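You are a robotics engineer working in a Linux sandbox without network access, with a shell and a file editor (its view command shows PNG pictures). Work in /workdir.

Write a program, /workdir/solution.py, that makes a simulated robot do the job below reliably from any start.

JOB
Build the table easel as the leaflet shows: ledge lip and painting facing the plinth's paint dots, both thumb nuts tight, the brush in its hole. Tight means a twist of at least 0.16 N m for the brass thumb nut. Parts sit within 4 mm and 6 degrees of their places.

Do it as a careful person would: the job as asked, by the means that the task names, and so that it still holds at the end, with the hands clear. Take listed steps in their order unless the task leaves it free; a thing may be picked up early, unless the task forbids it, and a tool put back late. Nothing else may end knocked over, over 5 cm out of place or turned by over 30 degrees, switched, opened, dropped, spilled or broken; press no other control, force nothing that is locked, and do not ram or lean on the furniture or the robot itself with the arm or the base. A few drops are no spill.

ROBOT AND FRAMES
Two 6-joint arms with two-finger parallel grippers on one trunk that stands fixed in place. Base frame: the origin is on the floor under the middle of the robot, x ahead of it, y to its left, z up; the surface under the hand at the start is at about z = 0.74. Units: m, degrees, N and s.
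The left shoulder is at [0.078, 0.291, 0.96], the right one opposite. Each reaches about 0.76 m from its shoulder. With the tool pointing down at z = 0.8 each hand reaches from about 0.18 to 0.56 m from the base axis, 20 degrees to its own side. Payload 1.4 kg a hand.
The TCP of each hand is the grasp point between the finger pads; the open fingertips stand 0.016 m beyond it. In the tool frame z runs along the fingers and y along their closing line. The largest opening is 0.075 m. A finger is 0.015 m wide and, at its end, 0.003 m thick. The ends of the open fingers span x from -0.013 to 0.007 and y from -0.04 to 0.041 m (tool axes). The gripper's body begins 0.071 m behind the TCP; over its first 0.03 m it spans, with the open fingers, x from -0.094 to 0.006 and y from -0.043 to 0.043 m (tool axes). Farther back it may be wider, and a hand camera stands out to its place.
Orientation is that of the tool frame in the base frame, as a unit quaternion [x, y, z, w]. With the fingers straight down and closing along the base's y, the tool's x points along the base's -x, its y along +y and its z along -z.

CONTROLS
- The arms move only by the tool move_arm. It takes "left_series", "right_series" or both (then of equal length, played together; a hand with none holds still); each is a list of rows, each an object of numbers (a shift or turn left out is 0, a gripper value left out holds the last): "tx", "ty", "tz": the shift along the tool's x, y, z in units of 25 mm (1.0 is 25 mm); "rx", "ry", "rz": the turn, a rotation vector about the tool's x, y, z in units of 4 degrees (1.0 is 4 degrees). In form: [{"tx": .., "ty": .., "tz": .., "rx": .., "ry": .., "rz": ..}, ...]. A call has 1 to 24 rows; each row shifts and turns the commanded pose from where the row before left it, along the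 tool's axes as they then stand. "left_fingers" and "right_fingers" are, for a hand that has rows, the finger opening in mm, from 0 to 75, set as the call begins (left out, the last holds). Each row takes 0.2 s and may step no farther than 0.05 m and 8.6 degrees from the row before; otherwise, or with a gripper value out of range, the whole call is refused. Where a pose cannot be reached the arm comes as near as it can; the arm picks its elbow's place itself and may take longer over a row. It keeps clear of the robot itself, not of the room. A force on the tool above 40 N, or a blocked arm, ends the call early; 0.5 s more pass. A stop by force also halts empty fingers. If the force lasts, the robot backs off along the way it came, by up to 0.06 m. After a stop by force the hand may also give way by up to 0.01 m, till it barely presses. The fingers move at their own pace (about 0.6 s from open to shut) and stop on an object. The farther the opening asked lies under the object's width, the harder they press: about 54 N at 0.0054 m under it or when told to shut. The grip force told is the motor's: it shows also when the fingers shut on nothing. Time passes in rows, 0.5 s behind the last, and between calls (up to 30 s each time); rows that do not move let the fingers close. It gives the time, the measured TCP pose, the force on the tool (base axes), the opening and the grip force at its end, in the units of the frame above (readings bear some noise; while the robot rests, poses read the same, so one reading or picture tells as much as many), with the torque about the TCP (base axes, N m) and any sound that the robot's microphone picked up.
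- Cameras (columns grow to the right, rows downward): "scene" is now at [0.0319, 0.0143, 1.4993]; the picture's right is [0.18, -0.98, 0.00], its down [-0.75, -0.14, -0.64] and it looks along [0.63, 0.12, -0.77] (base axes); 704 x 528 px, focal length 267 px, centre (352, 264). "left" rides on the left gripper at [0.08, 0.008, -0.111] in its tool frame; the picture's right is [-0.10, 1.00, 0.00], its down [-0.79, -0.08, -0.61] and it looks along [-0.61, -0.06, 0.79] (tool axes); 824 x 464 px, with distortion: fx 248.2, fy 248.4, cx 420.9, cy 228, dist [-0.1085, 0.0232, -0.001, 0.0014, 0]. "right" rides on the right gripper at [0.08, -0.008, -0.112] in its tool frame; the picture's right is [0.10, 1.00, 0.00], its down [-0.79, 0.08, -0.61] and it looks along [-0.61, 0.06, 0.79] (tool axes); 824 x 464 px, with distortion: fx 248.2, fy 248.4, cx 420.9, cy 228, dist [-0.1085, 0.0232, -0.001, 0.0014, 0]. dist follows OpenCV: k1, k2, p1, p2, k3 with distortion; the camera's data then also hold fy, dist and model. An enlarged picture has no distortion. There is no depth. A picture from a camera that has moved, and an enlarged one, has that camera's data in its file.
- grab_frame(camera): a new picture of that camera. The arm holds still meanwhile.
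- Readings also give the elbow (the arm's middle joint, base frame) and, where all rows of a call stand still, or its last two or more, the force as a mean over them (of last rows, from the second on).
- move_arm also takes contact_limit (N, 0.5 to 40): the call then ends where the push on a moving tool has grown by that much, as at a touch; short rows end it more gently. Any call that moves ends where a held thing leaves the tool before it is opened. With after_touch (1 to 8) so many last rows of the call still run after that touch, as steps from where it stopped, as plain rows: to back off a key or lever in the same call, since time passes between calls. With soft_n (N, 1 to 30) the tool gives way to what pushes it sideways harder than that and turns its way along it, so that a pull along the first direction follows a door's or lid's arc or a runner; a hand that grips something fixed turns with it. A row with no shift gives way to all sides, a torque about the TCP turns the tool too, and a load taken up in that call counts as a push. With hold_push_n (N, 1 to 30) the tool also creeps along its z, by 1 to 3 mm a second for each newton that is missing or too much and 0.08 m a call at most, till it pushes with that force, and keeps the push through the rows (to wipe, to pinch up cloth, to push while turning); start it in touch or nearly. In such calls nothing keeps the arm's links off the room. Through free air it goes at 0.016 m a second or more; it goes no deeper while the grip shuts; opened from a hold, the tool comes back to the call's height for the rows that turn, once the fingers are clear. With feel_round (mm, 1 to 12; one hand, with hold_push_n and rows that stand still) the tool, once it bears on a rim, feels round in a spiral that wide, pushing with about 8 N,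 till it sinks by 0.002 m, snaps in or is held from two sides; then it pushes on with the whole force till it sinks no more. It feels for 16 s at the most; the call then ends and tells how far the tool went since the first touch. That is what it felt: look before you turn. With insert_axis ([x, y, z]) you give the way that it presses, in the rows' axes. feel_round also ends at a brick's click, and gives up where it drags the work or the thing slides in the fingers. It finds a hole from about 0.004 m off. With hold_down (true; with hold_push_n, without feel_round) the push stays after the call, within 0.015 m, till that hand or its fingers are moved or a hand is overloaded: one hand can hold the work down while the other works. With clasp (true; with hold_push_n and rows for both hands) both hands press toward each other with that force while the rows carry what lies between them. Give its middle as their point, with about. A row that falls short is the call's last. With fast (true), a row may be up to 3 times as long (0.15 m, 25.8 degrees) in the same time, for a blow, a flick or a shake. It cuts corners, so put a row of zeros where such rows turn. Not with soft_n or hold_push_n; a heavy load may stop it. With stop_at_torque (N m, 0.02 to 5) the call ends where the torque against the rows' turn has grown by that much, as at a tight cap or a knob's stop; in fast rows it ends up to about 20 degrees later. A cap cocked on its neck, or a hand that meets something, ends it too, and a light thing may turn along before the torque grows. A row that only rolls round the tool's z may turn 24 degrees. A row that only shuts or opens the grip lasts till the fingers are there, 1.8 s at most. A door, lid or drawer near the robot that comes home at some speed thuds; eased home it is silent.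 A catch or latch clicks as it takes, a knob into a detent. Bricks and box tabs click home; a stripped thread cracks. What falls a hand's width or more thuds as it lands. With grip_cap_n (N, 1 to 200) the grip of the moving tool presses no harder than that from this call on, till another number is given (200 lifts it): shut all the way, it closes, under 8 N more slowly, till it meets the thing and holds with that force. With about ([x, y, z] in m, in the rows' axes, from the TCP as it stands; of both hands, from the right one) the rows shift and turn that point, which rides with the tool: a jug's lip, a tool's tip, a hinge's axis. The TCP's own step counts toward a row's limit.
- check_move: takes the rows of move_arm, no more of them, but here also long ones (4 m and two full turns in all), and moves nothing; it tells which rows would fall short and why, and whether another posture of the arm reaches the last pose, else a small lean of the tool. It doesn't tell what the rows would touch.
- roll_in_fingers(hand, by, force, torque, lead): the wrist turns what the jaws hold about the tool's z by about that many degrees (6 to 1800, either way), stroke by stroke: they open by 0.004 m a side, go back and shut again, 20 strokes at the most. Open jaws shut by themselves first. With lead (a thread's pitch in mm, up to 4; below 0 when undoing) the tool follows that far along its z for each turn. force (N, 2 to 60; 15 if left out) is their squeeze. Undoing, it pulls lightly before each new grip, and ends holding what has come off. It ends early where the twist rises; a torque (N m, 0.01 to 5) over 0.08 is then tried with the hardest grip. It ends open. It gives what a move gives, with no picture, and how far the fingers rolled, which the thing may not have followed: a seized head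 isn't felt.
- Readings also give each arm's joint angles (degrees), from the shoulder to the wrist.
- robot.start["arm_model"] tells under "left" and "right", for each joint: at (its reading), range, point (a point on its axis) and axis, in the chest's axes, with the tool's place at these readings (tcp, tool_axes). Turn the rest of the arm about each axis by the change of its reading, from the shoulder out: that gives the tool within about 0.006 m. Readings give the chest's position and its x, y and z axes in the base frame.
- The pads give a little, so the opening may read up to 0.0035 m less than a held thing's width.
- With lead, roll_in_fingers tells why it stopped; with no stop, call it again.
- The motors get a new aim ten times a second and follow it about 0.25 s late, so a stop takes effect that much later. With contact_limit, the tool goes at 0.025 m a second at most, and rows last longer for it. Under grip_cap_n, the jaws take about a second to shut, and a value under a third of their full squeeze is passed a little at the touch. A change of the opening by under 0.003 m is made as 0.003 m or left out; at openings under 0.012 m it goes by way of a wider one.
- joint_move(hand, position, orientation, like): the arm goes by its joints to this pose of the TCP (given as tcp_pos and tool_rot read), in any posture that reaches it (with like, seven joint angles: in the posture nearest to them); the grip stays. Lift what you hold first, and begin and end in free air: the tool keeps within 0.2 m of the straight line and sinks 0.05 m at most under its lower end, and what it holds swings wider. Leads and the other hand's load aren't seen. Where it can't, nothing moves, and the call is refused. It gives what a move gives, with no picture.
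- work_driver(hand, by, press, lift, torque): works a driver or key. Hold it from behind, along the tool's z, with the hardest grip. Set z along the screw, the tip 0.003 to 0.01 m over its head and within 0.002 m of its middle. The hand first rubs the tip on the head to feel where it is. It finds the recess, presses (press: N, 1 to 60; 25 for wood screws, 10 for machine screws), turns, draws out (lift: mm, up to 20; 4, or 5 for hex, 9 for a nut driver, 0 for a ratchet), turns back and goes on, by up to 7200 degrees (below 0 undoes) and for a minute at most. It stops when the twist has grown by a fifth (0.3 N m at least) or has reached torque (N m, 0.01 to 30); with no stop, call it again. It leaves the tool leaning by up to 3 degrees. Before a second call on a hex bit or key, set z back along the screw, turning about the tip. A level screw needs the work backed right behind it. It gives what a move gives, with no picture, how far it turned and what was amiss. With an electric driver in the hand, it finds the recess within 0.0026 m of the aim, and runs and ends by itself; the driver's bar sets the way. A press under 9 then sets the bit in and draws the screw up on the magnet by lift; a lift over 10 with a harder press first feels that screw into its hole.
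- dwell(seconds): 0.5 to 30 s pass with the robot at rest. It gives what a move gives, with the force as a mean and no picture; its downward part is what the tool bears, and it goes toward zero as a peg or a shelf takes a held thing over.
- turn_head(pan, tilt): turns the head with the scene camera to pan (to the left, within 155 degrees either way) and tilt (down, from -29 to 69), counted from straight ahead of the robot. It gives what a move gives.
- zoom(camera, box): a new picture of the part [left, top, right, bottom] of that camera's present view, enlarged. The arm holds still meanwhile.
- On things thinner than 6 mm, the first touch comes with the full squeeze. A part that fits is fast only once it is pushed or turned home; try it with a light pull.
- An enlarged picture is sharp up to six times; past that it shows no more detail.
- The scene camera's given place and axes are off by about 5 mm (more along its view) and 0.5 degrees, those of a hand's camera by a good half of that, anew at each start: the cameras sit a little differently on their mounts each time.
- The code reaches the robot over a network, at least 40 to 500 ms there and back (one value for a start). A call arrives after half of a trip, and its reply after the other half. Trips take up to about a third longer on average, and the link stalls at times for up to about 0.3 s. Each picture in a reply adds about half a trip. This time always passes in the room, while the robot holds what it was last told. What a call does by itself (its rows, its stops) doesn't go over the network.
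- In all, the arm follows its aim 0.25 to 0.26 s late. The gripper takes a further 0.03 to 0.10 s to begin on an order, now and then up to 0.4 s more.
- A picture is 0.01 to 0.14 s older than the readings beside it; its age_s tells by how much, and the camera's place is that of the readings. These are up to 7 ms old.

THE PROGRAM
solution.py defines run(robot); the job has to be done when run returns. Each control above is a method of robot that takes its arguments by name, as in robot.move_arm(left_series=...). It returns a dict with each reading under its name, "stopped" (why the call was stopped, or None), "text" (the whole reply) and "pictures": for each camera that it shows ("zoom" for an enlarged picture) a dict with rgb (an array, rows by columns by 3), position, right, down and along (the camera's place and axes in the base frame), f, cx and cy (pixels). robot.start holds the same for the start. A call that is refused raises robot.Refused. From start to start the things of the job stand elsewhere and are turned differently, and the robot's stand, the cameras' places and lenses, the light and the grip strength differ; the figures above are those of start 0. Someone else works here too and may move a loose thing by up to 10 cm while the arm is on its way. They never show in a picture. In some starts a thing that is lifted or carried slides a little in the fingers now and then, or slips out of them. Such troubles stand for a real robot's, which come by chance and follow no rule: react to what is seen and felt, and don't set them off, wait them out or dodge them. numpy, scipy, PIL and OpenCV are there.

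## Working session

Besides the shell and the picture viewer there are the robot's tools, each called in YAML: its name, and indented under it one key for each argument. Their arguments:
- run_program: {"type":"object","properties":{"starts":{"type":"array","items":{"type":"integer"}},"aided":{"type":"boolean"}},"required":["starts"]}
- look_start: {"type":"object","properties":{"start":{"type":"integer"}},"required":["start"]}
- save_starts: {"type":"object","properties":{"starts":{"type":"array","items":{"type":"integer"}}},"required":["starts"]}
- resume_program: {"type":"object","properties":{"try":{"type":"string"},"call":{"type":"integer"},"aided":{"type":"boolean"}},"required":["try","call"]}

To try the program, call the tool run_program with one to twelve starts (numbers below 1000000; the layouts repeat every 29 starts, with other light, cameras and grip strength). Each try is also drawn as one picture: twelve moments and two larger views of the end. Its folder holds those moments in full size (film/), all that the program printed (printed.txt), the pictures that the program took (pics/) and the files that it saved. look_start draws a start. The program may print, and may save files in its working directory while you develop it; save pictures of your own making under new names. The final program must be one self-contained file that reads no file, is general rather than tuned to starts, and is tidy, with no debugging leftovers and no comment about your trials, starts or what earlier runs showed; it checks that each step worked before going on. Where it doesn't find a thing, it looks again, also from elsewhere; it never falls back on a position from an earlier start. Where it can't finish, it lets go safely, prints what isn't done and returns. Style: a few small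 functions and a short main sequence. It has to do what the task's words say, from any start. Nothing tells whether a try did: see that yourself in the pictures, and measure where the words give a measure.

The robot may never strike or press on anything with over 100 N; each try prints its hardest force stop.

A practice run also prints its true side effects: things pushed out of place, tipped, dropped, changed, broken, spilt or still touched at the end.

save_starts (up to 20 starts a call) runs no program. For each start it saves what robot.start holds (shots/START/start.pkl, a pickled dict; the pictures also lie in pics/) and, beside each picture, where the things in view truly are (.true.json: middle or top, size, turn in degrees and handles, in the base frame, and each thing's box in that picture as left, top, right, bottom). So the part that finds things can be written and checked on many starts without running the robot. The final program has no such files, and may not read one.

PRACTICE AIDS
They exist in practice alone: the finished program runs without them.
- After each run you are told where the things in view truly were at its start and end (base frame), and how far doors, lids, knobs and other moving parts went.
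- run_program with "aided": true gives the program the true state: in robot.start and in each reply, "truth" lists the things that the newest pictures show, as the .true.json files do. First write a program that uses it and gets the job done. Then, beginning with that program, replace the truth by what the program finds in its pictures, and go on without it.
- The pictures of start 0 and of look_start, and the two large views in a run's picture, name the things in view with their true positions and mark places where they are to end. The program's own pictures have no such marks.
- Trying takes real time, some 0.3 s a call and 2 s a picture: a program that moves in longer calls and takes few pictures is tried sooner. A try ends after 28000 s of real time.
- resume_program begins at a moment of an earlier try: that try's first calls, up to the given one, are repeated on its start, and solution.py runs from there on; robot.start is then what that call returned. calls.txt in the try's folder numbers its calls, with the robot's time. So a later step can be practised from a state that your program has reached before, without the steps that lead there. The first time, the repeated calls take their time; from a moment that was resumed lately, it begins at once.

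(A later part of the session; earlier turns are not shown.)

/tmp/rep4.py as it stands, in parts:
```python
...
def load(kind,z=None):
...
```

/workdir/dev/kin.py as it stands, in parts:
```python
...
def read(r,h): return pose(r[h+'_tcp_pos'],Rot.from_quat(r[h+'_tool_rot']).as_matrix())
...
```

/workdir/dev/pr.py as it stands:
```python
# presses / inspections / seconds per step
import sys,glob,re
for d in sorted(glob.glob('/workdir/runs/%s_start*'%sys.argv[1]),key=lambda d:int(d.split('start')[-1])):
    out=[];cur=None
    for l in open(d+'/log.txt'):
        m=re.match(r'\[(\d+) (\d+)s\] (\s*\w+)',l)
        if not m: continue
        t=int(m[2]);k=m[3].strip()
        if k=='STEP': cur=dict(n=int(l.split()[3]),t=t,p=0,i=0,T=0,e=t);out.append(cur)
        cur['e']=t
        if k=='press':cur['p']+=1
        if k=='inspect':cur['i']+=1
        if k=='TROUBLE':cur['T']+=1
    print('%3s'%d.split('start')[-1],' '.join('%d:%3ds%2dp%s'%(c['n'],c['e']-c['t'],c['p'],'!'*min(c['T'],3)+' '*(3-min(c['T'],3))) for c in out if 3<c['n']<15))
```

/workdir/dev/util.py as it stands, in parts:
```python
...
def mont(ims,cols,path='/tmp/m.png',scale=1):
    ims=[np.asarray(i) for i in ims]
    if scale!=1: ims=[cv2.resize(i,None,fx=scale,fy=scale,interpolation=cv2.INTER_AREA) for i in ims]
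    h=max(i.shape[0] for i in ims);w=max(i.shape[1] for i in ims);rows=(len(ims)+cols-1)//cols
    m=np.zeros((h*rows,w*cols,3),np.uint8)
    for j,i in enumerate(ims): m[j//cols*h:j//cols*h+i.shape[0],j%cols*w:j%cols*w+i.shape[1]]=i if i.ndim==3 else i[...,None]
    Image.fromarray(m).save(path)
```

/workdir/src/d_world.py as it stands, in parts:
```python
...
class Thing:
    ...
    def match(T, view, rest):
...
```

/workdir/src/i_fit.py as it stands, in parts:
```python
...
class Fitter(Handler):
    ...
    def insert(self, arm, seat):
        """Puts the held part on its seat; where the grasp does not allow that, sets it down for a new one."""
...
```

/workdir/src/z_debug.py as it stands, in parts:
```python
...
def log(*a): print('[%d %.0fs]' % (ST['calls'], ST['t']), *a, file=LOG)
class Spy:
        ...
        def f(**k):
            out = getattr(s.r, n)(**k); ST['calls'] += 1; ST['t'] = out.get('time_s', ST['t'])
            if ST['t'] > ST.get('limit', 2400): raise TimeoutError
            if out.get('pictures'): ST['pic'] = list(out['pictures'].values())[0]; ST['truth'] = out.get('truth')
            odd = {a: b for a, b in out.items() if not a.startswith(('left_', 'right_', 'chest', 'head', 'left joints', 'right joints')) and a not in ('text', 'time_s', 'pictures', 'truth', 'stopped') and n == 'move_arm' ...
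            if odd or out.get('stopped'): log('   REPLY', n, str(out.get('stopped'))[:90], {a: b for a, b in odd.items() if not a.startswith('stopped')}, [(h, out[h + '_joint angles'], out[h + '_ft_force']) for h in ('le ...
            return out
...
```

```bash
cd /workdir; for r in 029_start1 029_start9 029_start3 029_start5 029_start6 033_start30; do echo == $r; grep -B9 -A6 -m1 "left the tool" runs/$r/log.txt | cut -c1-170; done
```

```text
== 029_start1
[346 599s] SEATED ledge [25.3 -1.1 31.3] [0.3 -1.1 -0.7 -0.5 0.5 -0.2]
[346 599s] STEP 9 fit ['canvas'] cpu 40
[346 599s]   choose canvas [577.0 297.8 798.0] 0.0 3.7 left tilt 40 skew 16
[350 608s]   obs canvas left v141 OK 0.86 [0.2 1.1 -0.5 0.3 -0.0 0.5] -> [577.4 298.4 797.8]
[352 611s]   obs canvas left v142 OK 0.87 [-0.6 -1.6 -0.2 0.3 0.2 -0.1] -> [577.1 298.2 797.9]
[357 621s]   settle 4 [2.6 -0.0 0.7] [-0.6 -0.3 0.4] droop [-0.5 0.3 -0.8 0.8 0.7 -0.5]
[361 627s]   obs canvas left v143 OK 0.87 [0.1 -0.9 -8.3 -0.9 -0.1 0.2] -> [572.3 299.4 820.7]
[361 627s] PICKED canvas left w 11.0 [-0.1 -16.8 39.2]
[362 627s]   obs plinth scene v144 OK 0.87 [-0.1 -0.1 -0.2 -0.0 -0.0 -0.0] -> [362.8 -6.4 766.0]
[365 639s]    REPLY move_arm stopped in row 10 (left hand): the held thing left the tool; the commanded pose is now the measured one {'heard': 'thud', 'stopped in row 10 
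[365 639s] TROUBLE the left arm stopped in row 10 (left hand): the held thing left the tool; the commanded pose is now the measured one ['carry', 'go', 'follow', 'trace',
[368 641s]   search canvas left v145 0.00 None
[370 646s]   search canvas scene v146 0.26 None
[374 646s]   search canvas scene v147 0.42 None
[376 653s]   search canvas right v151 0.44 None
[378 656s]   search canvas right v152 0.32 None
== 029_start9
[279 504s] SEATED ledge [24.8 0.1 31.2] [-0.2 0.1 -0.8 0.2 0.8 -0.2]
[279 504s] STEP 9 fit ['canvas'] cpu 34
[279 504s]   choose canvas [474.6 443.1 798.0] 0.0 0.1 left tilt 10 skew 0
[283 516s]   obs canvas left v126 OK 0.92 [1.1 1.2 0.6 0.6 -0.3 0.3] -> [475.2 443.5 797.8]
[285 518s]   obs canvas left v127 OK 0.94 [1.5 -1.9 1.0 0.4 -0.2 -0.3] -> [475.1 443.2 798.0]
[286 521s]   settle 0 [0.2 1.1 1.0] [-0.1 -0.1 -0.1] droop [0.3 0.1 -0.8 0.6 0.1 0.4]
[289 524s]   obs canvas left v128 OK 0.93 [1.1 -2.0 0.1 -0.0 -0.2 -0.0] -> [472.7 442.5 831.9]
[289 524s] PICKED canvas left w 11.0 [-0.3 4.2 37.3]
[290 524s]   obs plinth scene v129 OK 0.87 [-0.0 -0.5 0.0 -0.1 0.1 -0.0] -> [368.9 149.7 766.0]
[292 536s]    REPLY move_arm stopped in row 14 (left hand): the held thing left the tool; the commanded pose is now the measured one {'heard': 'thud', 'stopped in row 14 
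[292 536s] TROUBLE the left arm stopped in row 14 (left hand): the held thing left the tool; the commanded pose is now the measured one ['carry', 'go', 'follow', 'trace',
[295 538s]   search canvas left v130 0.00 None
[297 543s]   search canvas scene v131 0.35 None
[301 543s]   search canvas scene v132 0.41 None
[303 551s]   search canvas left v136 0.00 None
[305 555s]   search canvas left v137 0.52 None
== 029_start3
[378 569s]   obs ledge right v152 OK 0.67 [1.5 1.2 -1.9 -0.2 0.9 -0.1] -> [382.5 -8.4 797.7]
[378 569s]   obs ledge scene v153 OK 0.79 [-0.5 -0.5 -1.8 0.1 -0.2 0.1] -> [381.8 -8.8 796.5]
[378 569s]   inspect ledge 2 [-0.6 -0.2 -1.5] [-0.2 0.7 -0.1]
[378 569s] SEATED ledge [24.4 -0.1 30.5] [-0.6 -0.1 -1.5 -0.2 0.7 -0.2]
[378 569s] STEP 9 fit ['canvas'] cpu 40
[378 569s]   choose canvas [588.6 291.3 798.0] 0.0 3.1 left tilt 40 skew 16
[382 578s]   obs canvas left v154 OK 0.78 [0.2 1.2 -0.5 0.1 0.4 0.1] -> [589.2 291.8 797.9]
[384 580s]   obs canvas left v155 OK 0.81 [-0.6 -1.2 0.3 0.2 0.2 -0.1] -> [588.8 291.8 798.1]
[389 590s]   settle 4 [0.4 -0.2 3.2] [-0.4 -0.1 0.4] droop [-0.2 0.7 -0.8 0.4 -0.1 -0.1]
[391 594s]    REPLY move_arm stopped in row 7 (left hand): the held thing left the tool; the commanded pose is now the measured one {'stopped in row 7 (left hand)': 'the 
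[391 594s] TROUBLE the left arm stopped in row 7 (left hand): the held thing left the tool; the commanded pose is now the measured one ['pick', 'line', 'follow', 'trace',
[393 598s]   obs canvas left v156 FAIL 0.46 [0.8 0.3 -5.1 0.4 -0.1 0.6] -> [485.5 -36.1 818.8]
[393 598s]   obs canvas left v156 FAIL 0.40 [1.9 -1.9 2.5 15.7 0.2 -0.3] -> [485.5 -36.1 818.8]
[393 598s]   obs canvas left v156 FAIL 0.40 [1.8 -11.7 20.2 22.4 -1.3 -0.9] -> [485.5 -36.1 818.8]
[397 606s] SETDOWN canvas [497.1 -42.9 790.0 0.0 0.0 -2.0]
[397 606s]   choose canvas [497.1 -42.9 790.0] 0.0 0.2 right tilt 20 skew 0
== 029_start5
[308 546s]   obs ledge right v125 OK 0.63 [1.2 0.9 -1.4 -0.3 1.1 -0.1] -> [375.7 -4.1 797.9]
[308 546s]   obs ledge scene v126 OK 0.82 [-0.0 0.1 -1.5 -0.1 0.1 0.2] -> [375.4 -4.0 797.1]
[308 546s]   inspect ledge 2 [0.3 0.0 -0.9] [-0.1 0.9 0.2]
[308 546s] SEATED ledge [24.9 0.1 31.1] [-0.1 0.1 -0.9 -0.1 0.9 -0.1]
[308 546s] STEP 9 fit ['canvas'] cpu 39
[308 546s]   choose canvas [577.6 295.3 798.0] 0.0 3.7 left tilt 40 skew 16
[312 555s]   obs canvas left v127 OK 0.87 [-1.0 1.0 -0.3 0.3 -0.2 0.5] -> [576.9 295.6 797.8]
[314 558s]   obs canvas left v128 OK 0.83 [-0.4 -1.6 -0.5 0.3 0.1 -0.1] -> [576.6 295.4 797.9]
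[319 569s]   settle 4 [1.0 0.3 1.6] [-0.2 -0.1 0.1] droop [0.1 -0.5 0.6 -0.2 -0.0 0.1]
[321 573s]    REPLY move_arm stopped in row 7 (left hand): the held thing left the tool; the commanded pose is now the measured one {'stopped in row 7 (left hand)': 'the 
[321 573s] TROUBLE the left arm stopped in row 7 (left hand): the held thing left the tool; the commanded pose is now the measured one ['pick', 'line', 'follow', 'trace',
[323 578s]   obs canvas left v129 FAIL 0.46 [-0.8 2.9 -1.4 -1.4 -0.0 -0.0] -> [462.1 -39.4 824.0]
[323 578s]   obs canvas left v129 FAIL 0.47 [-0.7 3.4 4.5 4.9 0.9 -0.2] -> [462.1 -39.4 824.0]
[323 578s]   obs canvas left v129 FAIL 0.47 [-0.7 0.6 -34.4 18.8 3.0 -0.2] -> [462.1 -39.4 824.0]
[327 587s] SETDOWN canvas [468.9 -45.9 790.0 0.0 0.0 7.8]
[327 587s]   choose canvas [468.9 -45.9 790.0] 0.0 0.1 right tilt 10 skew 0
== 029_start6
[281 551s]   press [22.1 4.0 2.0] {} -> [-1.6 -0.1 29.4] [0.5 0.0 -0.2] [1.1, -2.5, 7.4]
[282 554s]   press [21.6 6.0 2.0] {} -> [-2.0 -0.5 29.0] [0.6 -0.1 -0.4] [1.8, -3.6, 10.3]
[282 554s] TROUBLE the ledge binds ['run', 'attempt', 'fit', 'insert', 'lower']
[288 576s]   obs ledge left v108 OK 0.67 [-0.0 -0.5 -0.2 0.1 -0.2 -0.1] -> [369.1 632.6 781.5]
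[292 585s] SETDOWN ledge [370.1 634.4 747.6 -0.0 -0.0 -133.2]
[292 585s]   choose ledge [370.1 634.4 747.6] 0.0 2.6 left tilt 5 skew 0
[295 588s]   obs ledge left v109 OK 0.73 [1.8 0.1 1.3 0.5 -0.7 0.1] -> [370.7 634.4 748.3]
[297 590s]   obs ledge left v110 OK 0.68 [-0.2 1.6 1.1 1.0 -0.4 0.1] -> [370.7 634.5 748.5]
[301 600s]   settle 3 [0.6 0.3 0.8] [0.5 0.1 -0.0] droop [-0.0 0.5 -0.8 0.7 -0.2 -0.2]
[303 604s]    REPLY move_arm stopped in row 8 (left hand): the held thing left the tool; the commanded pose is now the measured one {'stopped in row 8 (left hand)': 'the 
[303 604s] TROUBLE the left arm stopped in row 8 (left hand): the held thing left the tool; the commanded pose is now the measured one ['pick', 'line', 'follow', 'trace',
[306 607s]   search ledge left v111 0.55 None
[308 613s]   search ledge scene v112 0.69 [360.5 612.6 763.1 2.5 -4.5 -136.0]
[308 613s]   choose ledge [360.5 612.6 763.1] 0.0 1.6 left tilt 5 skew 0
[311 620s]   obs ledge left v113 OK 0.73 [6.0 17.5 -13.9 3.5 1.6 3.9] -> [367.0 627.5 749.4]
[313 623s]   obs ledge left v114 OK 0.65 [1.3 0.6 -0.3 1.0 0.4 -0.1] -> [367.6 628.0 748.5]
== 033_start30
[740 1238s]   obs nut right v277 OK 0.80 [0.6 -0.7 1.3 0.3 0.2 -0.1] -> [660.9 -327.7 750.2]
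[740 1238s] TROUBLE out of reach of the right arm ['fasten', 'fit', 'pick', 'line', 'joints']
[741 1240s]   choose nut [660.9 -327.7 750.2] 85.0 0.4 right tilt 35 skew 0
[744 1243s]   obs nut right v278 OK 0.84 [-0.6 -0.9 1.2 0.0 0.3 -0.2] -> [660.7 -328.5 750.5]
[746 1246s]   obs nut right v279 OK 0.79 [0.5 -0.1 -0.0 -0.1 -0.1 -0.1] -> [660.8 -328.5 750.5]
[750 1254s]   settle 3 [0.3 -0.2 1.0] [-0.2 -0.2 -0.1] droop [-2.0 -2.4 -1.6 0.1 0.1 -0.4]
[753 1257s]   obs nut right v280 OK 0.90 [1.6 0.4 -0.9 0.6 -0.5 -0.1] -> [656.2 -327.8 777.3]
[753 1257s] PICKED nut right w 26.9 [-4.7 0.9 11.7]
[754 1257s]   obs plinth scene v281 OK 0.95 [0.4 -0.0 -0.2 0.0 0.2 -0.0] -> [357.3 -0.8 766.0]
[755 1262s]    REPLY move_arm stopped in row 7 (right hand): the held thing left the tool; the commanded pose is now the {} [('right', [13.3, 57.4, 0.0, 47.8, 38.8, 112.3
[755 1262s] TROUBLE the right arm stopped in row 7 (right hand): the held thing left the tool; the commanded pose is now the measured one ['go', 'follow', '_t', 'trace', 
[758 1264s]   search nut right v282 0.80 [649.2 -157.4 748.9 0.8 -0.3 17.2]
[758 1264s]   choose nut [649.2 -157.4 748.9] 85.0 0.7 right tilt 35 skew 0
[761 1270s]   obs nut right v283 OK 0.75 [-1.8 -1.2 0.6 -1.2 0.1 -0.1] -> [648.0 -157.9 749.2]
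[763 1272s]   obs nut right v284 OK 0.79 [-1.8 1.9 0.9 -0.1 -0.2 0.0] -> [646.7 -157.3 749.8]
[766 1278s]   settle 2 [1.1 -0.8 0.4] [0.5 -0.5 -0.0] droop [0.1 -0.6 -1.4 0.0 0.0 -0.2]
```

```bash
cd /workdir; ls runs/029_start9 | grep -v "^v[0-9]" | tr '\n' ' '; echo; sed -n 286,294p runs/029_start9/calls.txt | cut -c1-300; echo; sed -n 360,366p runs/029_start1/calls.txt | cut -c1-300; grep -m1 "left the tool" runs/029_start9/log.txt;  grep -m1 "left the tool" runs/029_start1/log.txt; cat runs/029_start9/printed.txt | head
```

```text
calls.txt film film.png fits.pkl log.txt pics printed.txt s1.state s10.state s11.state s2.state s3.state s4.state s5.state s6.state s7.state s8.state s9.state solution.py 
286 520.9 s move_arm
287 522.1 s move_arm
288 524.5 s move_arm
289 524.8 s zoom
290 525.3 s zoom
291 532.2 s move_arm
292 535.9 s move_arm
293 537.1 s move_arm
294 538.3 s move_arm

360 626.8 s move_arm
361 627.0 s zoom
362 627.4 s zoom
363 632.4 s move_arm
364 636.5 s move_arm
365 639.1 s move_arm
366 640.3 s move_arm
[292 536s]    REPLY move_arm stopped in row 14 (left hand): the held thing left the tool; the commanded pose is now the measured one {'heard': 'thud', 'stopped in row 14 (left hand)': 'the held thing left the tool; the commanded pose is now the measured one'}
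[365 639s]    REPLY move_arm stopped in row 10 (left hand): the held thing left the tool; the commanded pose is now the measured one {'heard': 'thud', 'stopped in row 10 (left hand)': 'the held thing left the tool; the commanded pose is now the measured one'}
Stopped: the canvas was not found. Not done: canvas, clamp bar, top rail, first nut, second nut, brush, moving the hands away
8 troubles
```

```bash
cd /workdir; for r in runs/03[378]_*; do n=$(grep "obs" $r/log.txt | grep -c zzzz); python3 - $r <<'E'
import sys,re
r=sys.argv[1];held=None;out=[]
for l in open(r+'/log.txt'):
    m=re.match(r'\[(\d+) (\d+)s\] PICKED ([a-z ]+) (left|right)',l)
    if m: held=(m[3],m[4]);continue
    if 'SEATED' in l or 'SETDOWN' in l or 'STEP' in l: held=None
    m=re.match(r'\[(\d+) (\d+)s\]\s+obs ([a-z ]+) (left|right) v(\d+) (OK|FAIL) ([\d.]+) \[(.*?)\]',l)
    if m and held==(m[3],m[4]) and m[6]=='OK':
        d=[float(x) for x in m[8].split()]
        if max(map(abs,d[:3]))>3.5 or (max(map(abs,d[3:5]))>4): out.append('%s@%ss%s'%(m[3],m[2],[round(x) for x in d]))
if out: print(r[5:],' '.join(out[:4]))
E
done
```

```text
033_start14 brush@1845s[-1, -4, 3, 2, 0, 0]
033_start17 spacer@302s[7, 0, 0, 0, 0, 0] spacer@308s[4, 0, 0, 0, 0, 0] spacer@313s[4, -1, 14, 0, -3, -2] spacer@318s[-4, 0, 8, -2, -13, -1]
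033_start18 upright@607s[-1, -2, 0, -6, 2, 0] upright@637s[-1, -3, 0, -7, 3, 0] upright@691s[-1, -1, 0, -5, 2, 0] upright@1232s[4, 0, 1, -1, -4, 0]
033_start19 spacer@522s[-4, 0, 0, 5, -4, 7]
033_start2 spacer@430s[0, 1, -8, 0, 2, 0] clamp bar@796s[1, 1, -4, 0, -1, 0]
033_start30 spacer@365s[1, -1, 1, -5, 0, 0] ledge@594s[0, 1, -5, 5, 1, 0]
033_start33 nut@947s[0, 1, 1, 1, 4, 0]
033_start35 brush@1447s[0, -5, 3, -1, 0, 0]
038_start58 clamp bar@728s[0, 0, -4, 0, 0, 0]
038_start59 spacer@205s[0, 0, -4, 0, -2, 0] brush@1680s[1, -11, 6, -10, 3, 0]
038_start60 nut@1433s[-1, 4, 0, 0, 1, 0]
038_start61 brush@1519s[1, -4, 3, 1, 0, 0]
038_start65 canvas@579s[0, 6, 8, -2, 0, -1]
038_start66 spacer@303s[0, -2, 3, -6, 0, 0]
038_start68 nut@811s[-3, 5, -4, 0, 0, 0]
```

```bash
cd /workdir/dev; export OMP_NUM_THREADS=1; ls ../runs/029_start9/pics | sed -n 128,134p | tr '\n' ' '; ls ../runs/029_start1/pics | sed -n 143,149p| tr '\n' ' '; python3 - <<'E'
import sys; sys.path.insert(0,'/workdir/dev')
from util import *
ims=[]
for r,ks in (('029_start9',(129,130)),('029_start1',(144,145))):
    fs=sorted(glob.glob('/workdir/runs/%s/pics/*.png'%r)); fs=[f for f in fs if not f.split('/')[-1].startswith('000')]
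    for k in ks: ims.append(Image.open(fs[k]).convert('RGB')); print(fs[k])
mont(ims,2,scale=0.8)
E
```

```text
157_zoom.png 162_zoom.json 162_zoom.png 163_zoom.json 163_zoom.png 164_zoom.json 164_zoom.png 193_zoom.json 193_zoom.png 195_zoom.json 195_zoom.png 196_zoom.json 196_zoom.png 198_zoom.json /workdir/runs/029_start9/pics/336_left.png
/workdir/runs/029_start9/pics/338_zoom.png
/workdir/runs/029_start1/pics/413_left.png
/workdir/runs/029_start1/pics/415_zoom.png
```

View /tmp/m.png

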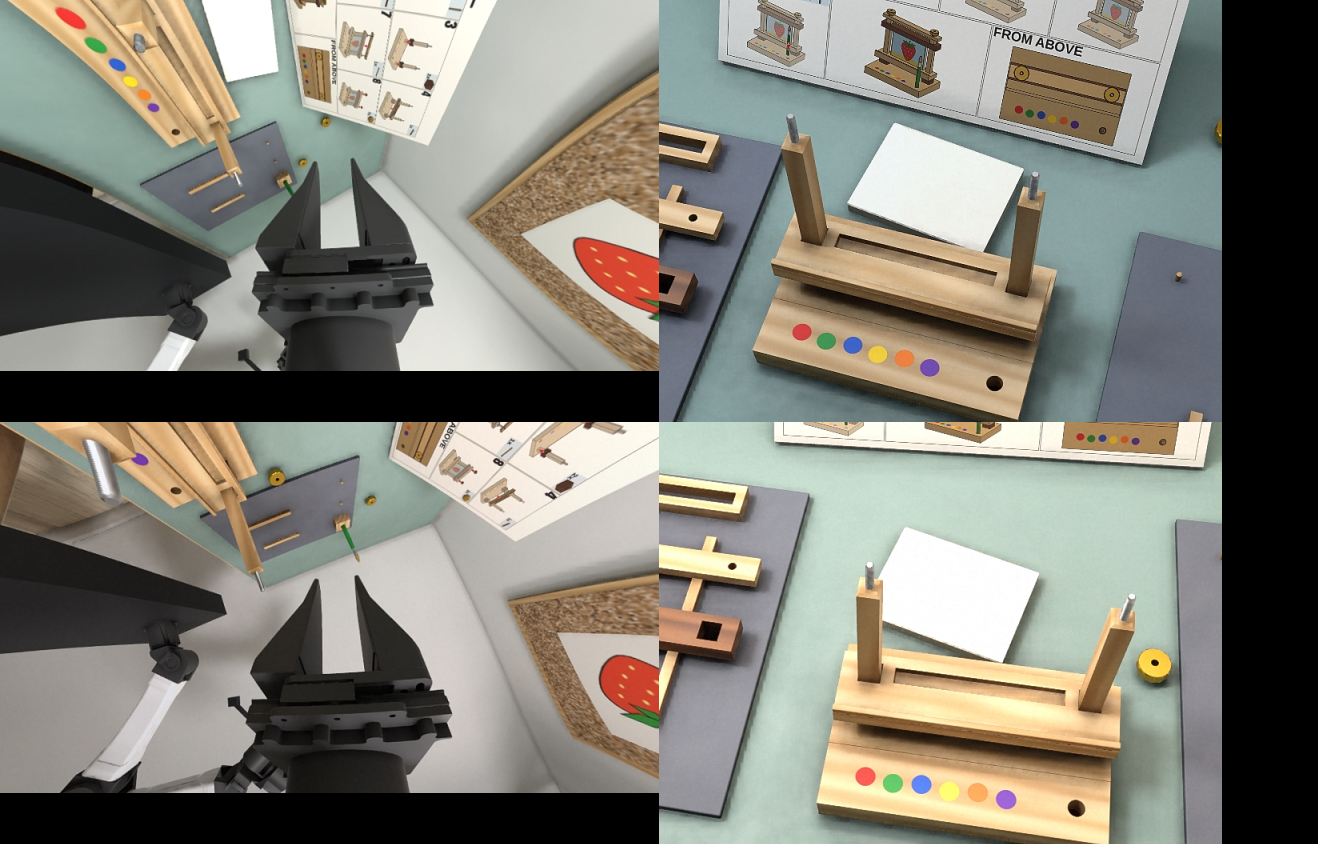

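```bash
cd /workdir/dev; export OMP_NUM_THREADS=1; python3 - <<'E'
import sys,json; sys.path.insert(0,'/workdir/dev')
from util import *
ims=[]
for r,ks in (('029_start9',(289,295)),('029_start1',(361,368))):
    for k in ks:
        f=glob.glob('/workdir/runs/%s/pics/%d_*.png'%(r,k))[0]; ims.append(Image.open(f).convert('RGB')); j=json.load(open(f[:-3]+'json')); print(f,j['position'],j['along'])
mont(ims,2,scale=0.8)
E
```

```text
/workdir/runs/029_start9/pics/289_zoom.png [0.3865, 0.2585, 1.0603] [-0.0108, -0.6312, -0.7756]
/workdir/runs/029_start9/pics/295_zoom.png [0.0164, 0.0182, 1.4831] [0.4379, 0.1272, -0.89]
/workdir/runs/029_start1/pics/361_zoom.png [0.3946, 0.1127, 1.0699] [-0.0968, -0.8172, -0.5682]Traceback (most recent call last):
  File "<stdin>", line 6, in <module>
IndexError: list index out of range
```

View /tmp/m.png

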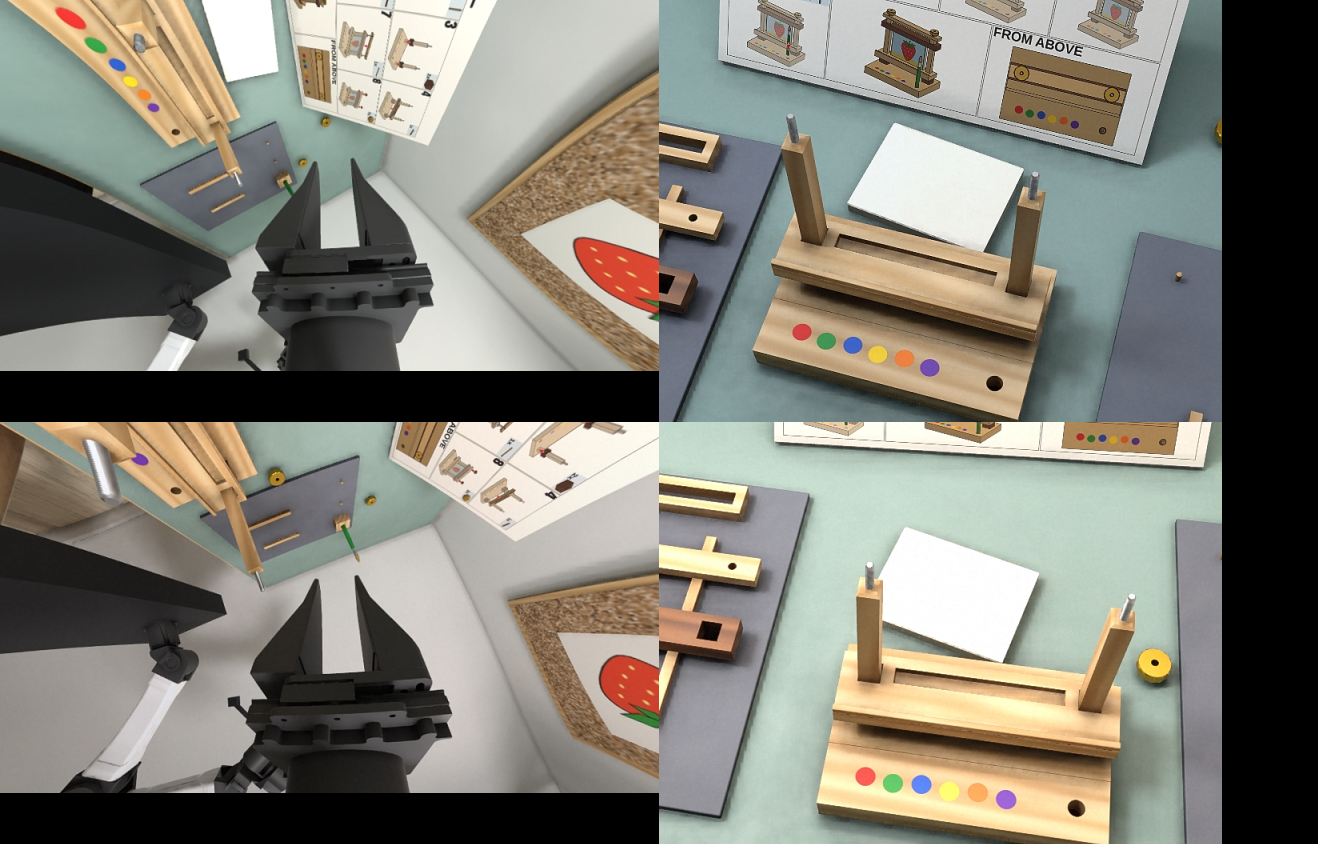

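```bash
cd /workdir/dev; export OMP_NUM_THREADS=1; ls ../runs/029_start9/pics | grep png | sed -n 126,134p | tr '\n' ' '; python3 - <<'E'
import sys,json; sys.path.insert(0,'/workdir/dev')
from util import *
ims=[]
for r,ks in (('029_start9',(127,129)),('029_start1',(142,144))):
    fs=sorted(glob.glob('/workdir/runs/%s/pics/*.png'%r),key=lambda f:int(f.split('/')[-1].split('_')[0])); fs=[f for f in fs if not f.split('/')[-1].startswith('000')]
    for k in ks:
        f=fs[k]; ims.append(Image.open(f).convert('RGB')); j=json.load(open(f[:-3]+'json')); print(f,j['position'],j['along'])
mont(ims,2,scale=0.8)
E
```

```text
316_zoom.png 317_zoom.png 319_zoom.png 323_zoom.png 325_zoom.png 329_zoom.png 330_zoom.png 336_left.png 338_zoom.png /workdir/runs/029_start9/pics/329_zoom.png [0.4763, 0.5447, 0.9654] [0.0013, -0.74, -0.6726]
/workdir/runs/029_start9/pics/336_left.png [0.4319, 0.2668, 1.1384] [0.313, -0.8386, -0.4459]
/workdir/runs/029_start1/pics/406_zoom.png [0.558, 0.414, 0.8939] [0.1191, -0.9626, -0.2432]
/workdir/runs/029_start1/pics/413_left.png [0.4625, 0.1413, 1.0328] [0.0335, -0.9864, -0.1607]
```

```bash
cd /workdir; python3 dev/pr.py 038; python3 - <<'E'
import glob,re,collections
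C=collections.defaultdict(list)
for d in sorted(glob.glob('/workdir/runs/038_*')):
    seq='';kind=None
    for l in open(d+'/log.txt'):
        m=re.match(r'\[(\d+) (\d+)s\] PICKED ([a-z ]+) (left|right)',l)
        if m: kind=m[3];seq=''
        elif ' rub ' in l: seq+='r'
        elif ' press ' in l: seq+='p'
        elif ' inspect ' in l: seq+='.'
        elif 'TROUBLE' in l: seq+='!'
        elif 'SEATED' in l and kind: C[kind].append(seq);kind=None
for k,v in C.items():
    print(k,' '.join(re.sub(r'p{3,}','P',s).strip('.') for s in v))
E
```

```text
 58 4: 54s 2p    5: 87s 4p    6: 93s 8p    7: 72s 6p    8: 79s10p    9: 62s 2p    10: 80s 3p    11: 59s 2p    12:359s 3p    13:403s 5p    14: 65s 2p   
 59 4: 53s 2p    5: 80s 4p    6: 97s 9p    7: 91s 9p    8: 96s10p    9: 73s 1p    10: 83s 3p    11: 66s 2p    12:361s 2p    13:356s 1p    14:127s 8p   
 60 4: 62s 2p    5: 66s 2p    6:101s 7p    7: 76s 7p    8: 82s13p    9: 61s 1p    10: 60s 3p    11: 63s 2p    12:589s17p!   13:376s 2p!   14: 68s 4p   
 61 4: 54s 3p    5: 67s 2p    6: 93s 9p!   7: 83s 7p    8: 80s 6p    9: 71s 1p    10: 63s 3p    11: 65s 2p    12:371s 4p    13:329s 1p    14: 64s 2p   
 62 4: 52s 2p    5: 76s 4p    6: 81s10p    7: 74s 7p    8: 76s 5p    9: 84s 1p    10: 68s 3p    11: 53s 3p    12:317s 1p    13:394s 1p    14: 67s 3p   
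 63 4: 54s 2p    5: 67s 2p    6: 84s 9p    7: 80s 8p    8: 70s 8p    9: 61s 2p    10: 73s 4p    11: 66s 2p    12:323s 2p    13:304s 1p    14: 60s 2p   
 64 4: 49s 2p    5: 70s 2p    6: 88s 8p    7: 79s 6p    8: 78s 8p    9: 56s 2p    10: 63s 3p    11: 65s 2p    12:423s 1p!!  13:329s 2p    14: 66s 3p   
 65 4: 57s 3p    5: 80s 4p    6: 80s10p    7: 65s 6p    8: 61s 4p    9:106s 1p    10: 64s 3p    11: 88s 4p    12:372s 1p    13:335s 1p!!! 14:140s 0p!!!
 66 4: 47s 2p    5: 62s 2p    6: 83s11p    7: 71s 6p    8: 76s 9p    9: 74s 4p    10: 75s 3p!   11: 54s 2p    12:391s 5p    13:320s 1p    14: 59s 2p   
 67 4: 52s 2p    5: 59s 3p    6: 72s 7p    7: 90s 9p    8: 69s 9p    9: 65s 1p    10: 62s 3p    11: 59s 3p    12:306s 1p    13:324s 1p    14: 60s 2p   
 68 4: 60s 2p    5: 64s 2p    6: 85s 9p    7: 72s 7p    8: 75s 8p    9: 76s 1p    10: 65s 4p    11: 48s 2p    12:207s 4p!!! 13:  0s 0p    14:  5s 0p   
 71 4: 50s 2p    5: 61s 2p    6: 85s11p    7: 66s 6p    8: 73s 8p    9:115s 1p    10: 78s 3p    11: 71s 2p    12:342s 1p    13:323s 1p    14: 75s 3p   
upright p.p prp.pp p.p prp.pp p.p p.p p.pp p.p p.p p.P p.p p.p p.p p.p prp.p prprp.p p.p p.p p.p prp.p p.p p.p p.p p.p
spacer p.P p.P p.P p.P p.P p.P p.P p.P p.P p.P prp.P p.P p.P p.P p.P p.P p.P p.P p.P p.P p.P p.P p.P p.P
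ledge p.P p.P p.P p.P p.P p.P p.P p.P p.P p.P p.P p.P
canvas prp p p p p prp prp p prprprp p p p
clamp bar p..pp p..pp p..pp p..pp p..pp p..pprp p..pp p..pp !..p..pp p..pp p..pprp p..pp
rail p.p p.p p.p p.p p.pp p.p p.p prprp.p p.p p.pp p.p p.p
nut prprp prprprp....p prp p prprprp....p prp prprprp p p p prp p p prp p p prprprp....p p p p prprprp p p
brush p.p prprprp....p.P p.P p.p p.pp p.p p.pp p.p p.p p.pp
```

```bash
cd /workdir; python3 - <<'E'
import glob,re,collections,numpy as np
C=collections.defaultdict(list)
for d in sorted(glob.glob('/workdir/runs/038_*')):
    L=open(d+'/log.txt').read().split('\n');last=''
    for i,l in enumerate(L):
        m=re.match(r'\[(\d+) (\d+)s\]\s+inspect ([a-z ]+) (\d) \[(.*?)\]',l)
        if m and last=='p':
            v=[float(x) for x in m[5].split()];C[m[3]].append('%.1f/%.0f%s'%(np.hypot(*v[:2]),v[2],'' if int(m[4])>1 else '?'*(2-int(m[4]))))
        if ' press ' in l: last='p'
        elif m or 'settle' in l or 'SEATED' in l: last=''
for k,v in C.items(): print(k,' '.join(v))
E
grep -n "STEP 12" runs/038_start68/log.txt | head -1; awk '/STEP 12/,/STEP 13/' runs/038_start68/log.txt | sed -n 28,75p | cut -c1-150
```

```text
upright 0.2/11 0.2/0 0.2/10 0.5/1 0.2/9 0.7/-1 0.2/10 0.5/0 0.1/8 0.1/0 0.2/9 0.4/0 0.5/11 0.3/0 0.8/11 0.3/1 0.5/12 0.2/-0 0.7/12 0.4/-0 0.2/11 0.2/-0 0.3/11 0.3/0 0.1/12 0.3/0 0.1/11 0.4/-0 0.5/9 0.1/0 0.8/12 0.2/0 0.2/10 0.2/-0 0.3/11 0.4/1 0.1/11 0.5/-0 0.2/12 0.5/0 0.8/9 0.1/0 0.8/11 0.5/-0 0.2/9 0.2/0 0.1/10 0.3/-0
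spacer 0.8/148 0.1/-0? 0.9/151 0.3/0 0.9/150 0.2/0? 0.2/150 0.4/0 1.1/149 0.4/-0 0.4/150 0.2/0 0.7/150 0.4/1 0.4/152 0.4/0 1.1/151 0.2/0? 1.2/151 0.3/0 1.3/148 0.2/0? 0.6/153 0.3/-0 1.0/151 0.3/-0 1.0/150 0.1/0 2.4/149 0.3/0? 1.1/149 0.2/0 0.8/151 0.3/0 0.7/149 0.2/0 0.4/151 0.2/0 0.5/150 0.4/1 0.3/150 0.4/-0 1.0/150 0.1/-0 0.6/150 0.1/0 0.2/148 0.1/-0
ledge 0.6/129 0.5/-1 0.5/125 0.7/-1 1.2/125 0.4/0 0.9/128 0.6/-1 1.5/127 0.8/-1 0.7/126 0.4/-1 1.5/126 1.0/-1 0.3/128 0.2/-1 0.6/128 0.2/-1 1.6/125 0.2/-1 0.7/125 0.6/-1 0.8/125 0.6/-0
canvas 1.1/-1? 0.6/-2 0.4/0 0.3/-1? 0.3/-1 0.8/-2 0.5/-1 0.6/-1 0.3/2? 0.8/-1 0.9/-1 1.0/-1
clamp bar 0.8/24 0.9/1 0.9/24 1.1/1 0.2/21 2.7/-0 1.3/23 1.8/1 1.3/23 1.6/-0 0.9/24 1.2/-0 0.6/25 1.2/-0 1.0/25 2.3/-0 0.7/22 1.6/-0 1.5/23 0.8/0 1.2/19 1.2/-0 0.3/20 0.8/0
rail 1.8/16 2.5/-1 0.7/18 2.0/-1 1.6/12 6.2/-0 0.8/14 0.7/-1 0.8/18 2.3/-1 0.9/15 1.0/-1 1.5/13 2.7/-1 1.4/14 1.4/-1 1.0/14 2.9/-0 1.2/16 0.5/-1 1.3/12 4.1/-1 0.7/15 3.2/-1
nut 0.3/-1 3.0/9 1.8/-1 0.7/-0 1.0/-1 5.4/9 5.0/4 5.6/4 8.5/8 1.6/1 1.8/-1? 0.4/1 0.6/-1 0.8/-1 1.3/-1 0.9/-1 0.8/-1 0.6/0? 1.2/-1 0.9/-0 0.4/-1 8.5/9 0.6/1 0.7/-2 0.1/-1 0.4/-0 3.7/-2? 0.7/-1 1.4/-1
brush 0.8/11 0.5/1 22.8/23 0.4/10 0.5/2 0.7/10 0.2/2 0.9/10 0.3/1 0.7/10? 0.3/2 0.9/10 0.7/2 0.4/11 0.5/2 0.4/10 1.4/2 0.9/10 0.5/1 1.2/11 0.3/2
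448:[420 714s] STEP 12 fasten [1] cpu 90
[452 781s]   settle 1 [0.1 -0.3 2.0] [0.3 -0.0 0.2] droop [4.7 3.7 5.7 -0.1 -0.7 -0.1]
[453 781s]   obs rail right v188 OK 0.92 [-0.1 -0.8 -0.9 0.3 -0.1 0.0] -> [382.9 48.6 930.8]
[453 781s]   obs nut right v188 OK 0.70 [-0.3 -0.3 0.5 0.5 0.7 0.0] -> [383.5 -34.6 966.3]
[453 781s]   inspect nut 1 [-0.0 1.5 15.3] [-0.3 0.2 -0.0]
[454 784s]   press [-1] {} -> [4.8 -0.0 10.1] [-1.0 1.5 -0.2] [0.3, 1.5, 3.5]
[455 789s]   rub [10.1 4.0] -> [0.3 1.6 11.2] [-0.0 -0.1 0.1] [0.2, 2.1, 0.6]
[456 791s]   press [-1] {} -> [6.8 -1.0 10.2] [-1.0 2.7 -0.2] [1.3, 3.4, 3.9]
[457 797s]   rub [10.2 6.0] -> [-1.2 2.1 8.1] [0.1 -0.8 0.1] [1.3, 2.7, -0.6]
[458 799s]   press [-1] {} -> [4.4 0.7 5.0] [-0.5 1.4 -0.1] [0.7, 2.6, 4.0]
[459 804s]   rub [5.0 8.0] -> [-3.7 3.4 0.1] [0.4 -1.6 0.4] [1.4, 2.1, 0.1]
[460 806s]   press [-1] {} -> [-0.3 3.0 -1.4] [-0.4 -0.7 0.1] [-0.5, 0.0, -0.6]
[461 806s]   obs rail right v189 FAIL 0.39 [-3.0 -1.2 -0.9 -0.0 -0.0 0.2] -> [382.9 48.9 930.8]
[461 806s]   obs nut right v189 OK 0.81 [-0.3 -0.4 0.1 0.5 0.5 -0.1] -> [384.0 -32.4 949.3]
[461 806s]   inspect nut 1 [0.4 3.7 -1.7] [-0.5 -0.6 -0.0]
[466 811s]   obs nut left v190 FAIL 0.18 [-2.0 -0.5 -0.7 0.1 -0.3 -0.1] -> [383.6 -36.0 951.0]
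[466 811s]   obs nut right v191 OK 0.76 [-2.6 4.9 -3.7 0.0 0.1 0.2] -> [383.3 -34.9 950.5]
[466 811s]   inspect nut 1 [0.7 3.7 -0.5] [0.1 0.1 0.0]
[466 811s] SEATED nut [25.7 -81.3 184.5] [1.3 -3.6 -0.5 0.1 0.1 0.0]
[467 811s]   obs plinth scene v192 OK 0.85 [-0.3 -0.6 -0.2 -0.0 0.2 -0.0] -> [357.1 45.6 766.0]
[467 811s] STROKES right 18 [105.0 -30.0]
[472 824s]   obs nut right v193 OK 0.70 [-0.4 0.6 -2.7 -0.5 -0.1 0.0] -> [383.1 -35.6 949.9]
[475 830s]   settle 2 [1.2 0.5 1.3] [0.1 0.1 0.0] droop [4.2 3.9 0.8 0.0 0.0 0.0]
[477 836s]   stroke False [1.4 0.1 0.2] [-1.0 4.8 0.1] 0.06
[479 838s]    REPLY move_arm None {'heard': 'thud'} [('right', [38.1, 35.1, 0.0, 61.6, 81.1, 106.5, 68.1], [-0.1, 0.7, -0.2])]
[482 847s]   settle 2 [1.0 0.1 -0.7] [0.3 -0.1 -0.2] droop [3.5 5.0 2.5 0.0 0.1 -0.0]
[483 848s] TROUBLE the nut was not gripped ['main', 'run', 'attempt', 'fasten', 'tighten']
[484 850s]    REPLY move_arm None {'right hand out of reach, approached as far as the arm can': 'row 4 (row 4: joint 4 at its end (1 is at the shoulde
[485 850s]   obs plinth scene v194 OK 0.92 [-0.0 0.0 -0.2 -0.0 0.2 -0.0] -> [357.0 45.7 766.0]
[485 850s] STROKES right 18 [105.0 -30.0]
[488 852s]   obs nut right v195 FAIL 0.14 [1.7 -2.3 -3.5 -0.2 0.1 -0.2] -> [383.1 -35.5 949.9]
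[492 861s]   settle 3 [-0.9 -0.3 -0.7] [-0.0 -0.0 -0.0] droop [6.2 2.1 10.9 -0.2 0.0 -0.1]
[493 862s] TROUBLE the nut was not gripped ['main', 'run', 'attempt', 'fasten', 'tighten']
[494 864s]    REPLY move_arm None {'right hand out of reach, approached as far as the arm can': 'row 5 (row 5: joint 4 at its end (1 is at the shoulde
[494 864s] TROUBLE the right arm is out of reach, approached as far as the arm can ['withdraw', 'follow', '_t', 'trace', 'send', 'call']
[495 864s]   obs plinth scene v196 OK 0.92 [0.0 0.0 -0.2 -0.0 0.2 -0.0] -> [357.1 45.7 766.0]
[495 864s] STROKES right 18 [105.0 -30.0]
[498 867s]   obs nut right v197 FAIL 0.14 [3.1 -0.2 0.4 0.1 0.2 -0.2] -> [383.1 -35.5 949.9]
[502 876s]   settle 3 [0.4 -0.7 -0.2] [0.2 0.0 0.0] droop [-1.4 2.1 -4.3 -0.3 0.8 0.1]
[503 877s] TROUBLE the nut was not gripped ['main', 'run', 'attempt', 'fasten', 'tighten']
[504 878s]    REPLY move_arm None {'right hand out of reach, approached as far as the arm can': 'row 5 (row 5: joint 4 at its end (1 is at the shoulde
[505 878s]   obs plinth scene v198 OK 0.92 [0.0 -0.0 -0.1 -0.0 0.1 -0.0] -> [357.1 45.7 766.0]
[505 878s] STROKES right 18 [105.0 -30.0]
[508 881s]   obs nut right v199 FAIL 0.14 [2.1 -1.1 -1.8 0.1 0.2 -0.2] -> [383.1 -35.5 949.9]
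[511 887s]   settle 2 [-0.4 -0.3 0.3] [0.7 -0.2 -0.0] droop [0.1 -0.1 -1.2 -0.8 1.0 0.2]
[512 889s] TROUBLE the nut was not gripped ['main', 'run', 'attempt', 'fasten', 'tighten']
[514 891s]   obs plinth scene v200 OK 0.91 [0.0 0.0 -0.1 -0.0 0.1 -0.0] -> [357.1 45.7 766.0]
[514 891s] STROKES right 18 [105.0 -30.0]
[517 894s]   obs nut right v201 FAIL 0.16 [2.4 -1.5 -1.3 -0.2 -0.1 -0.2] -> [383.1 -35.5 949.9]
```

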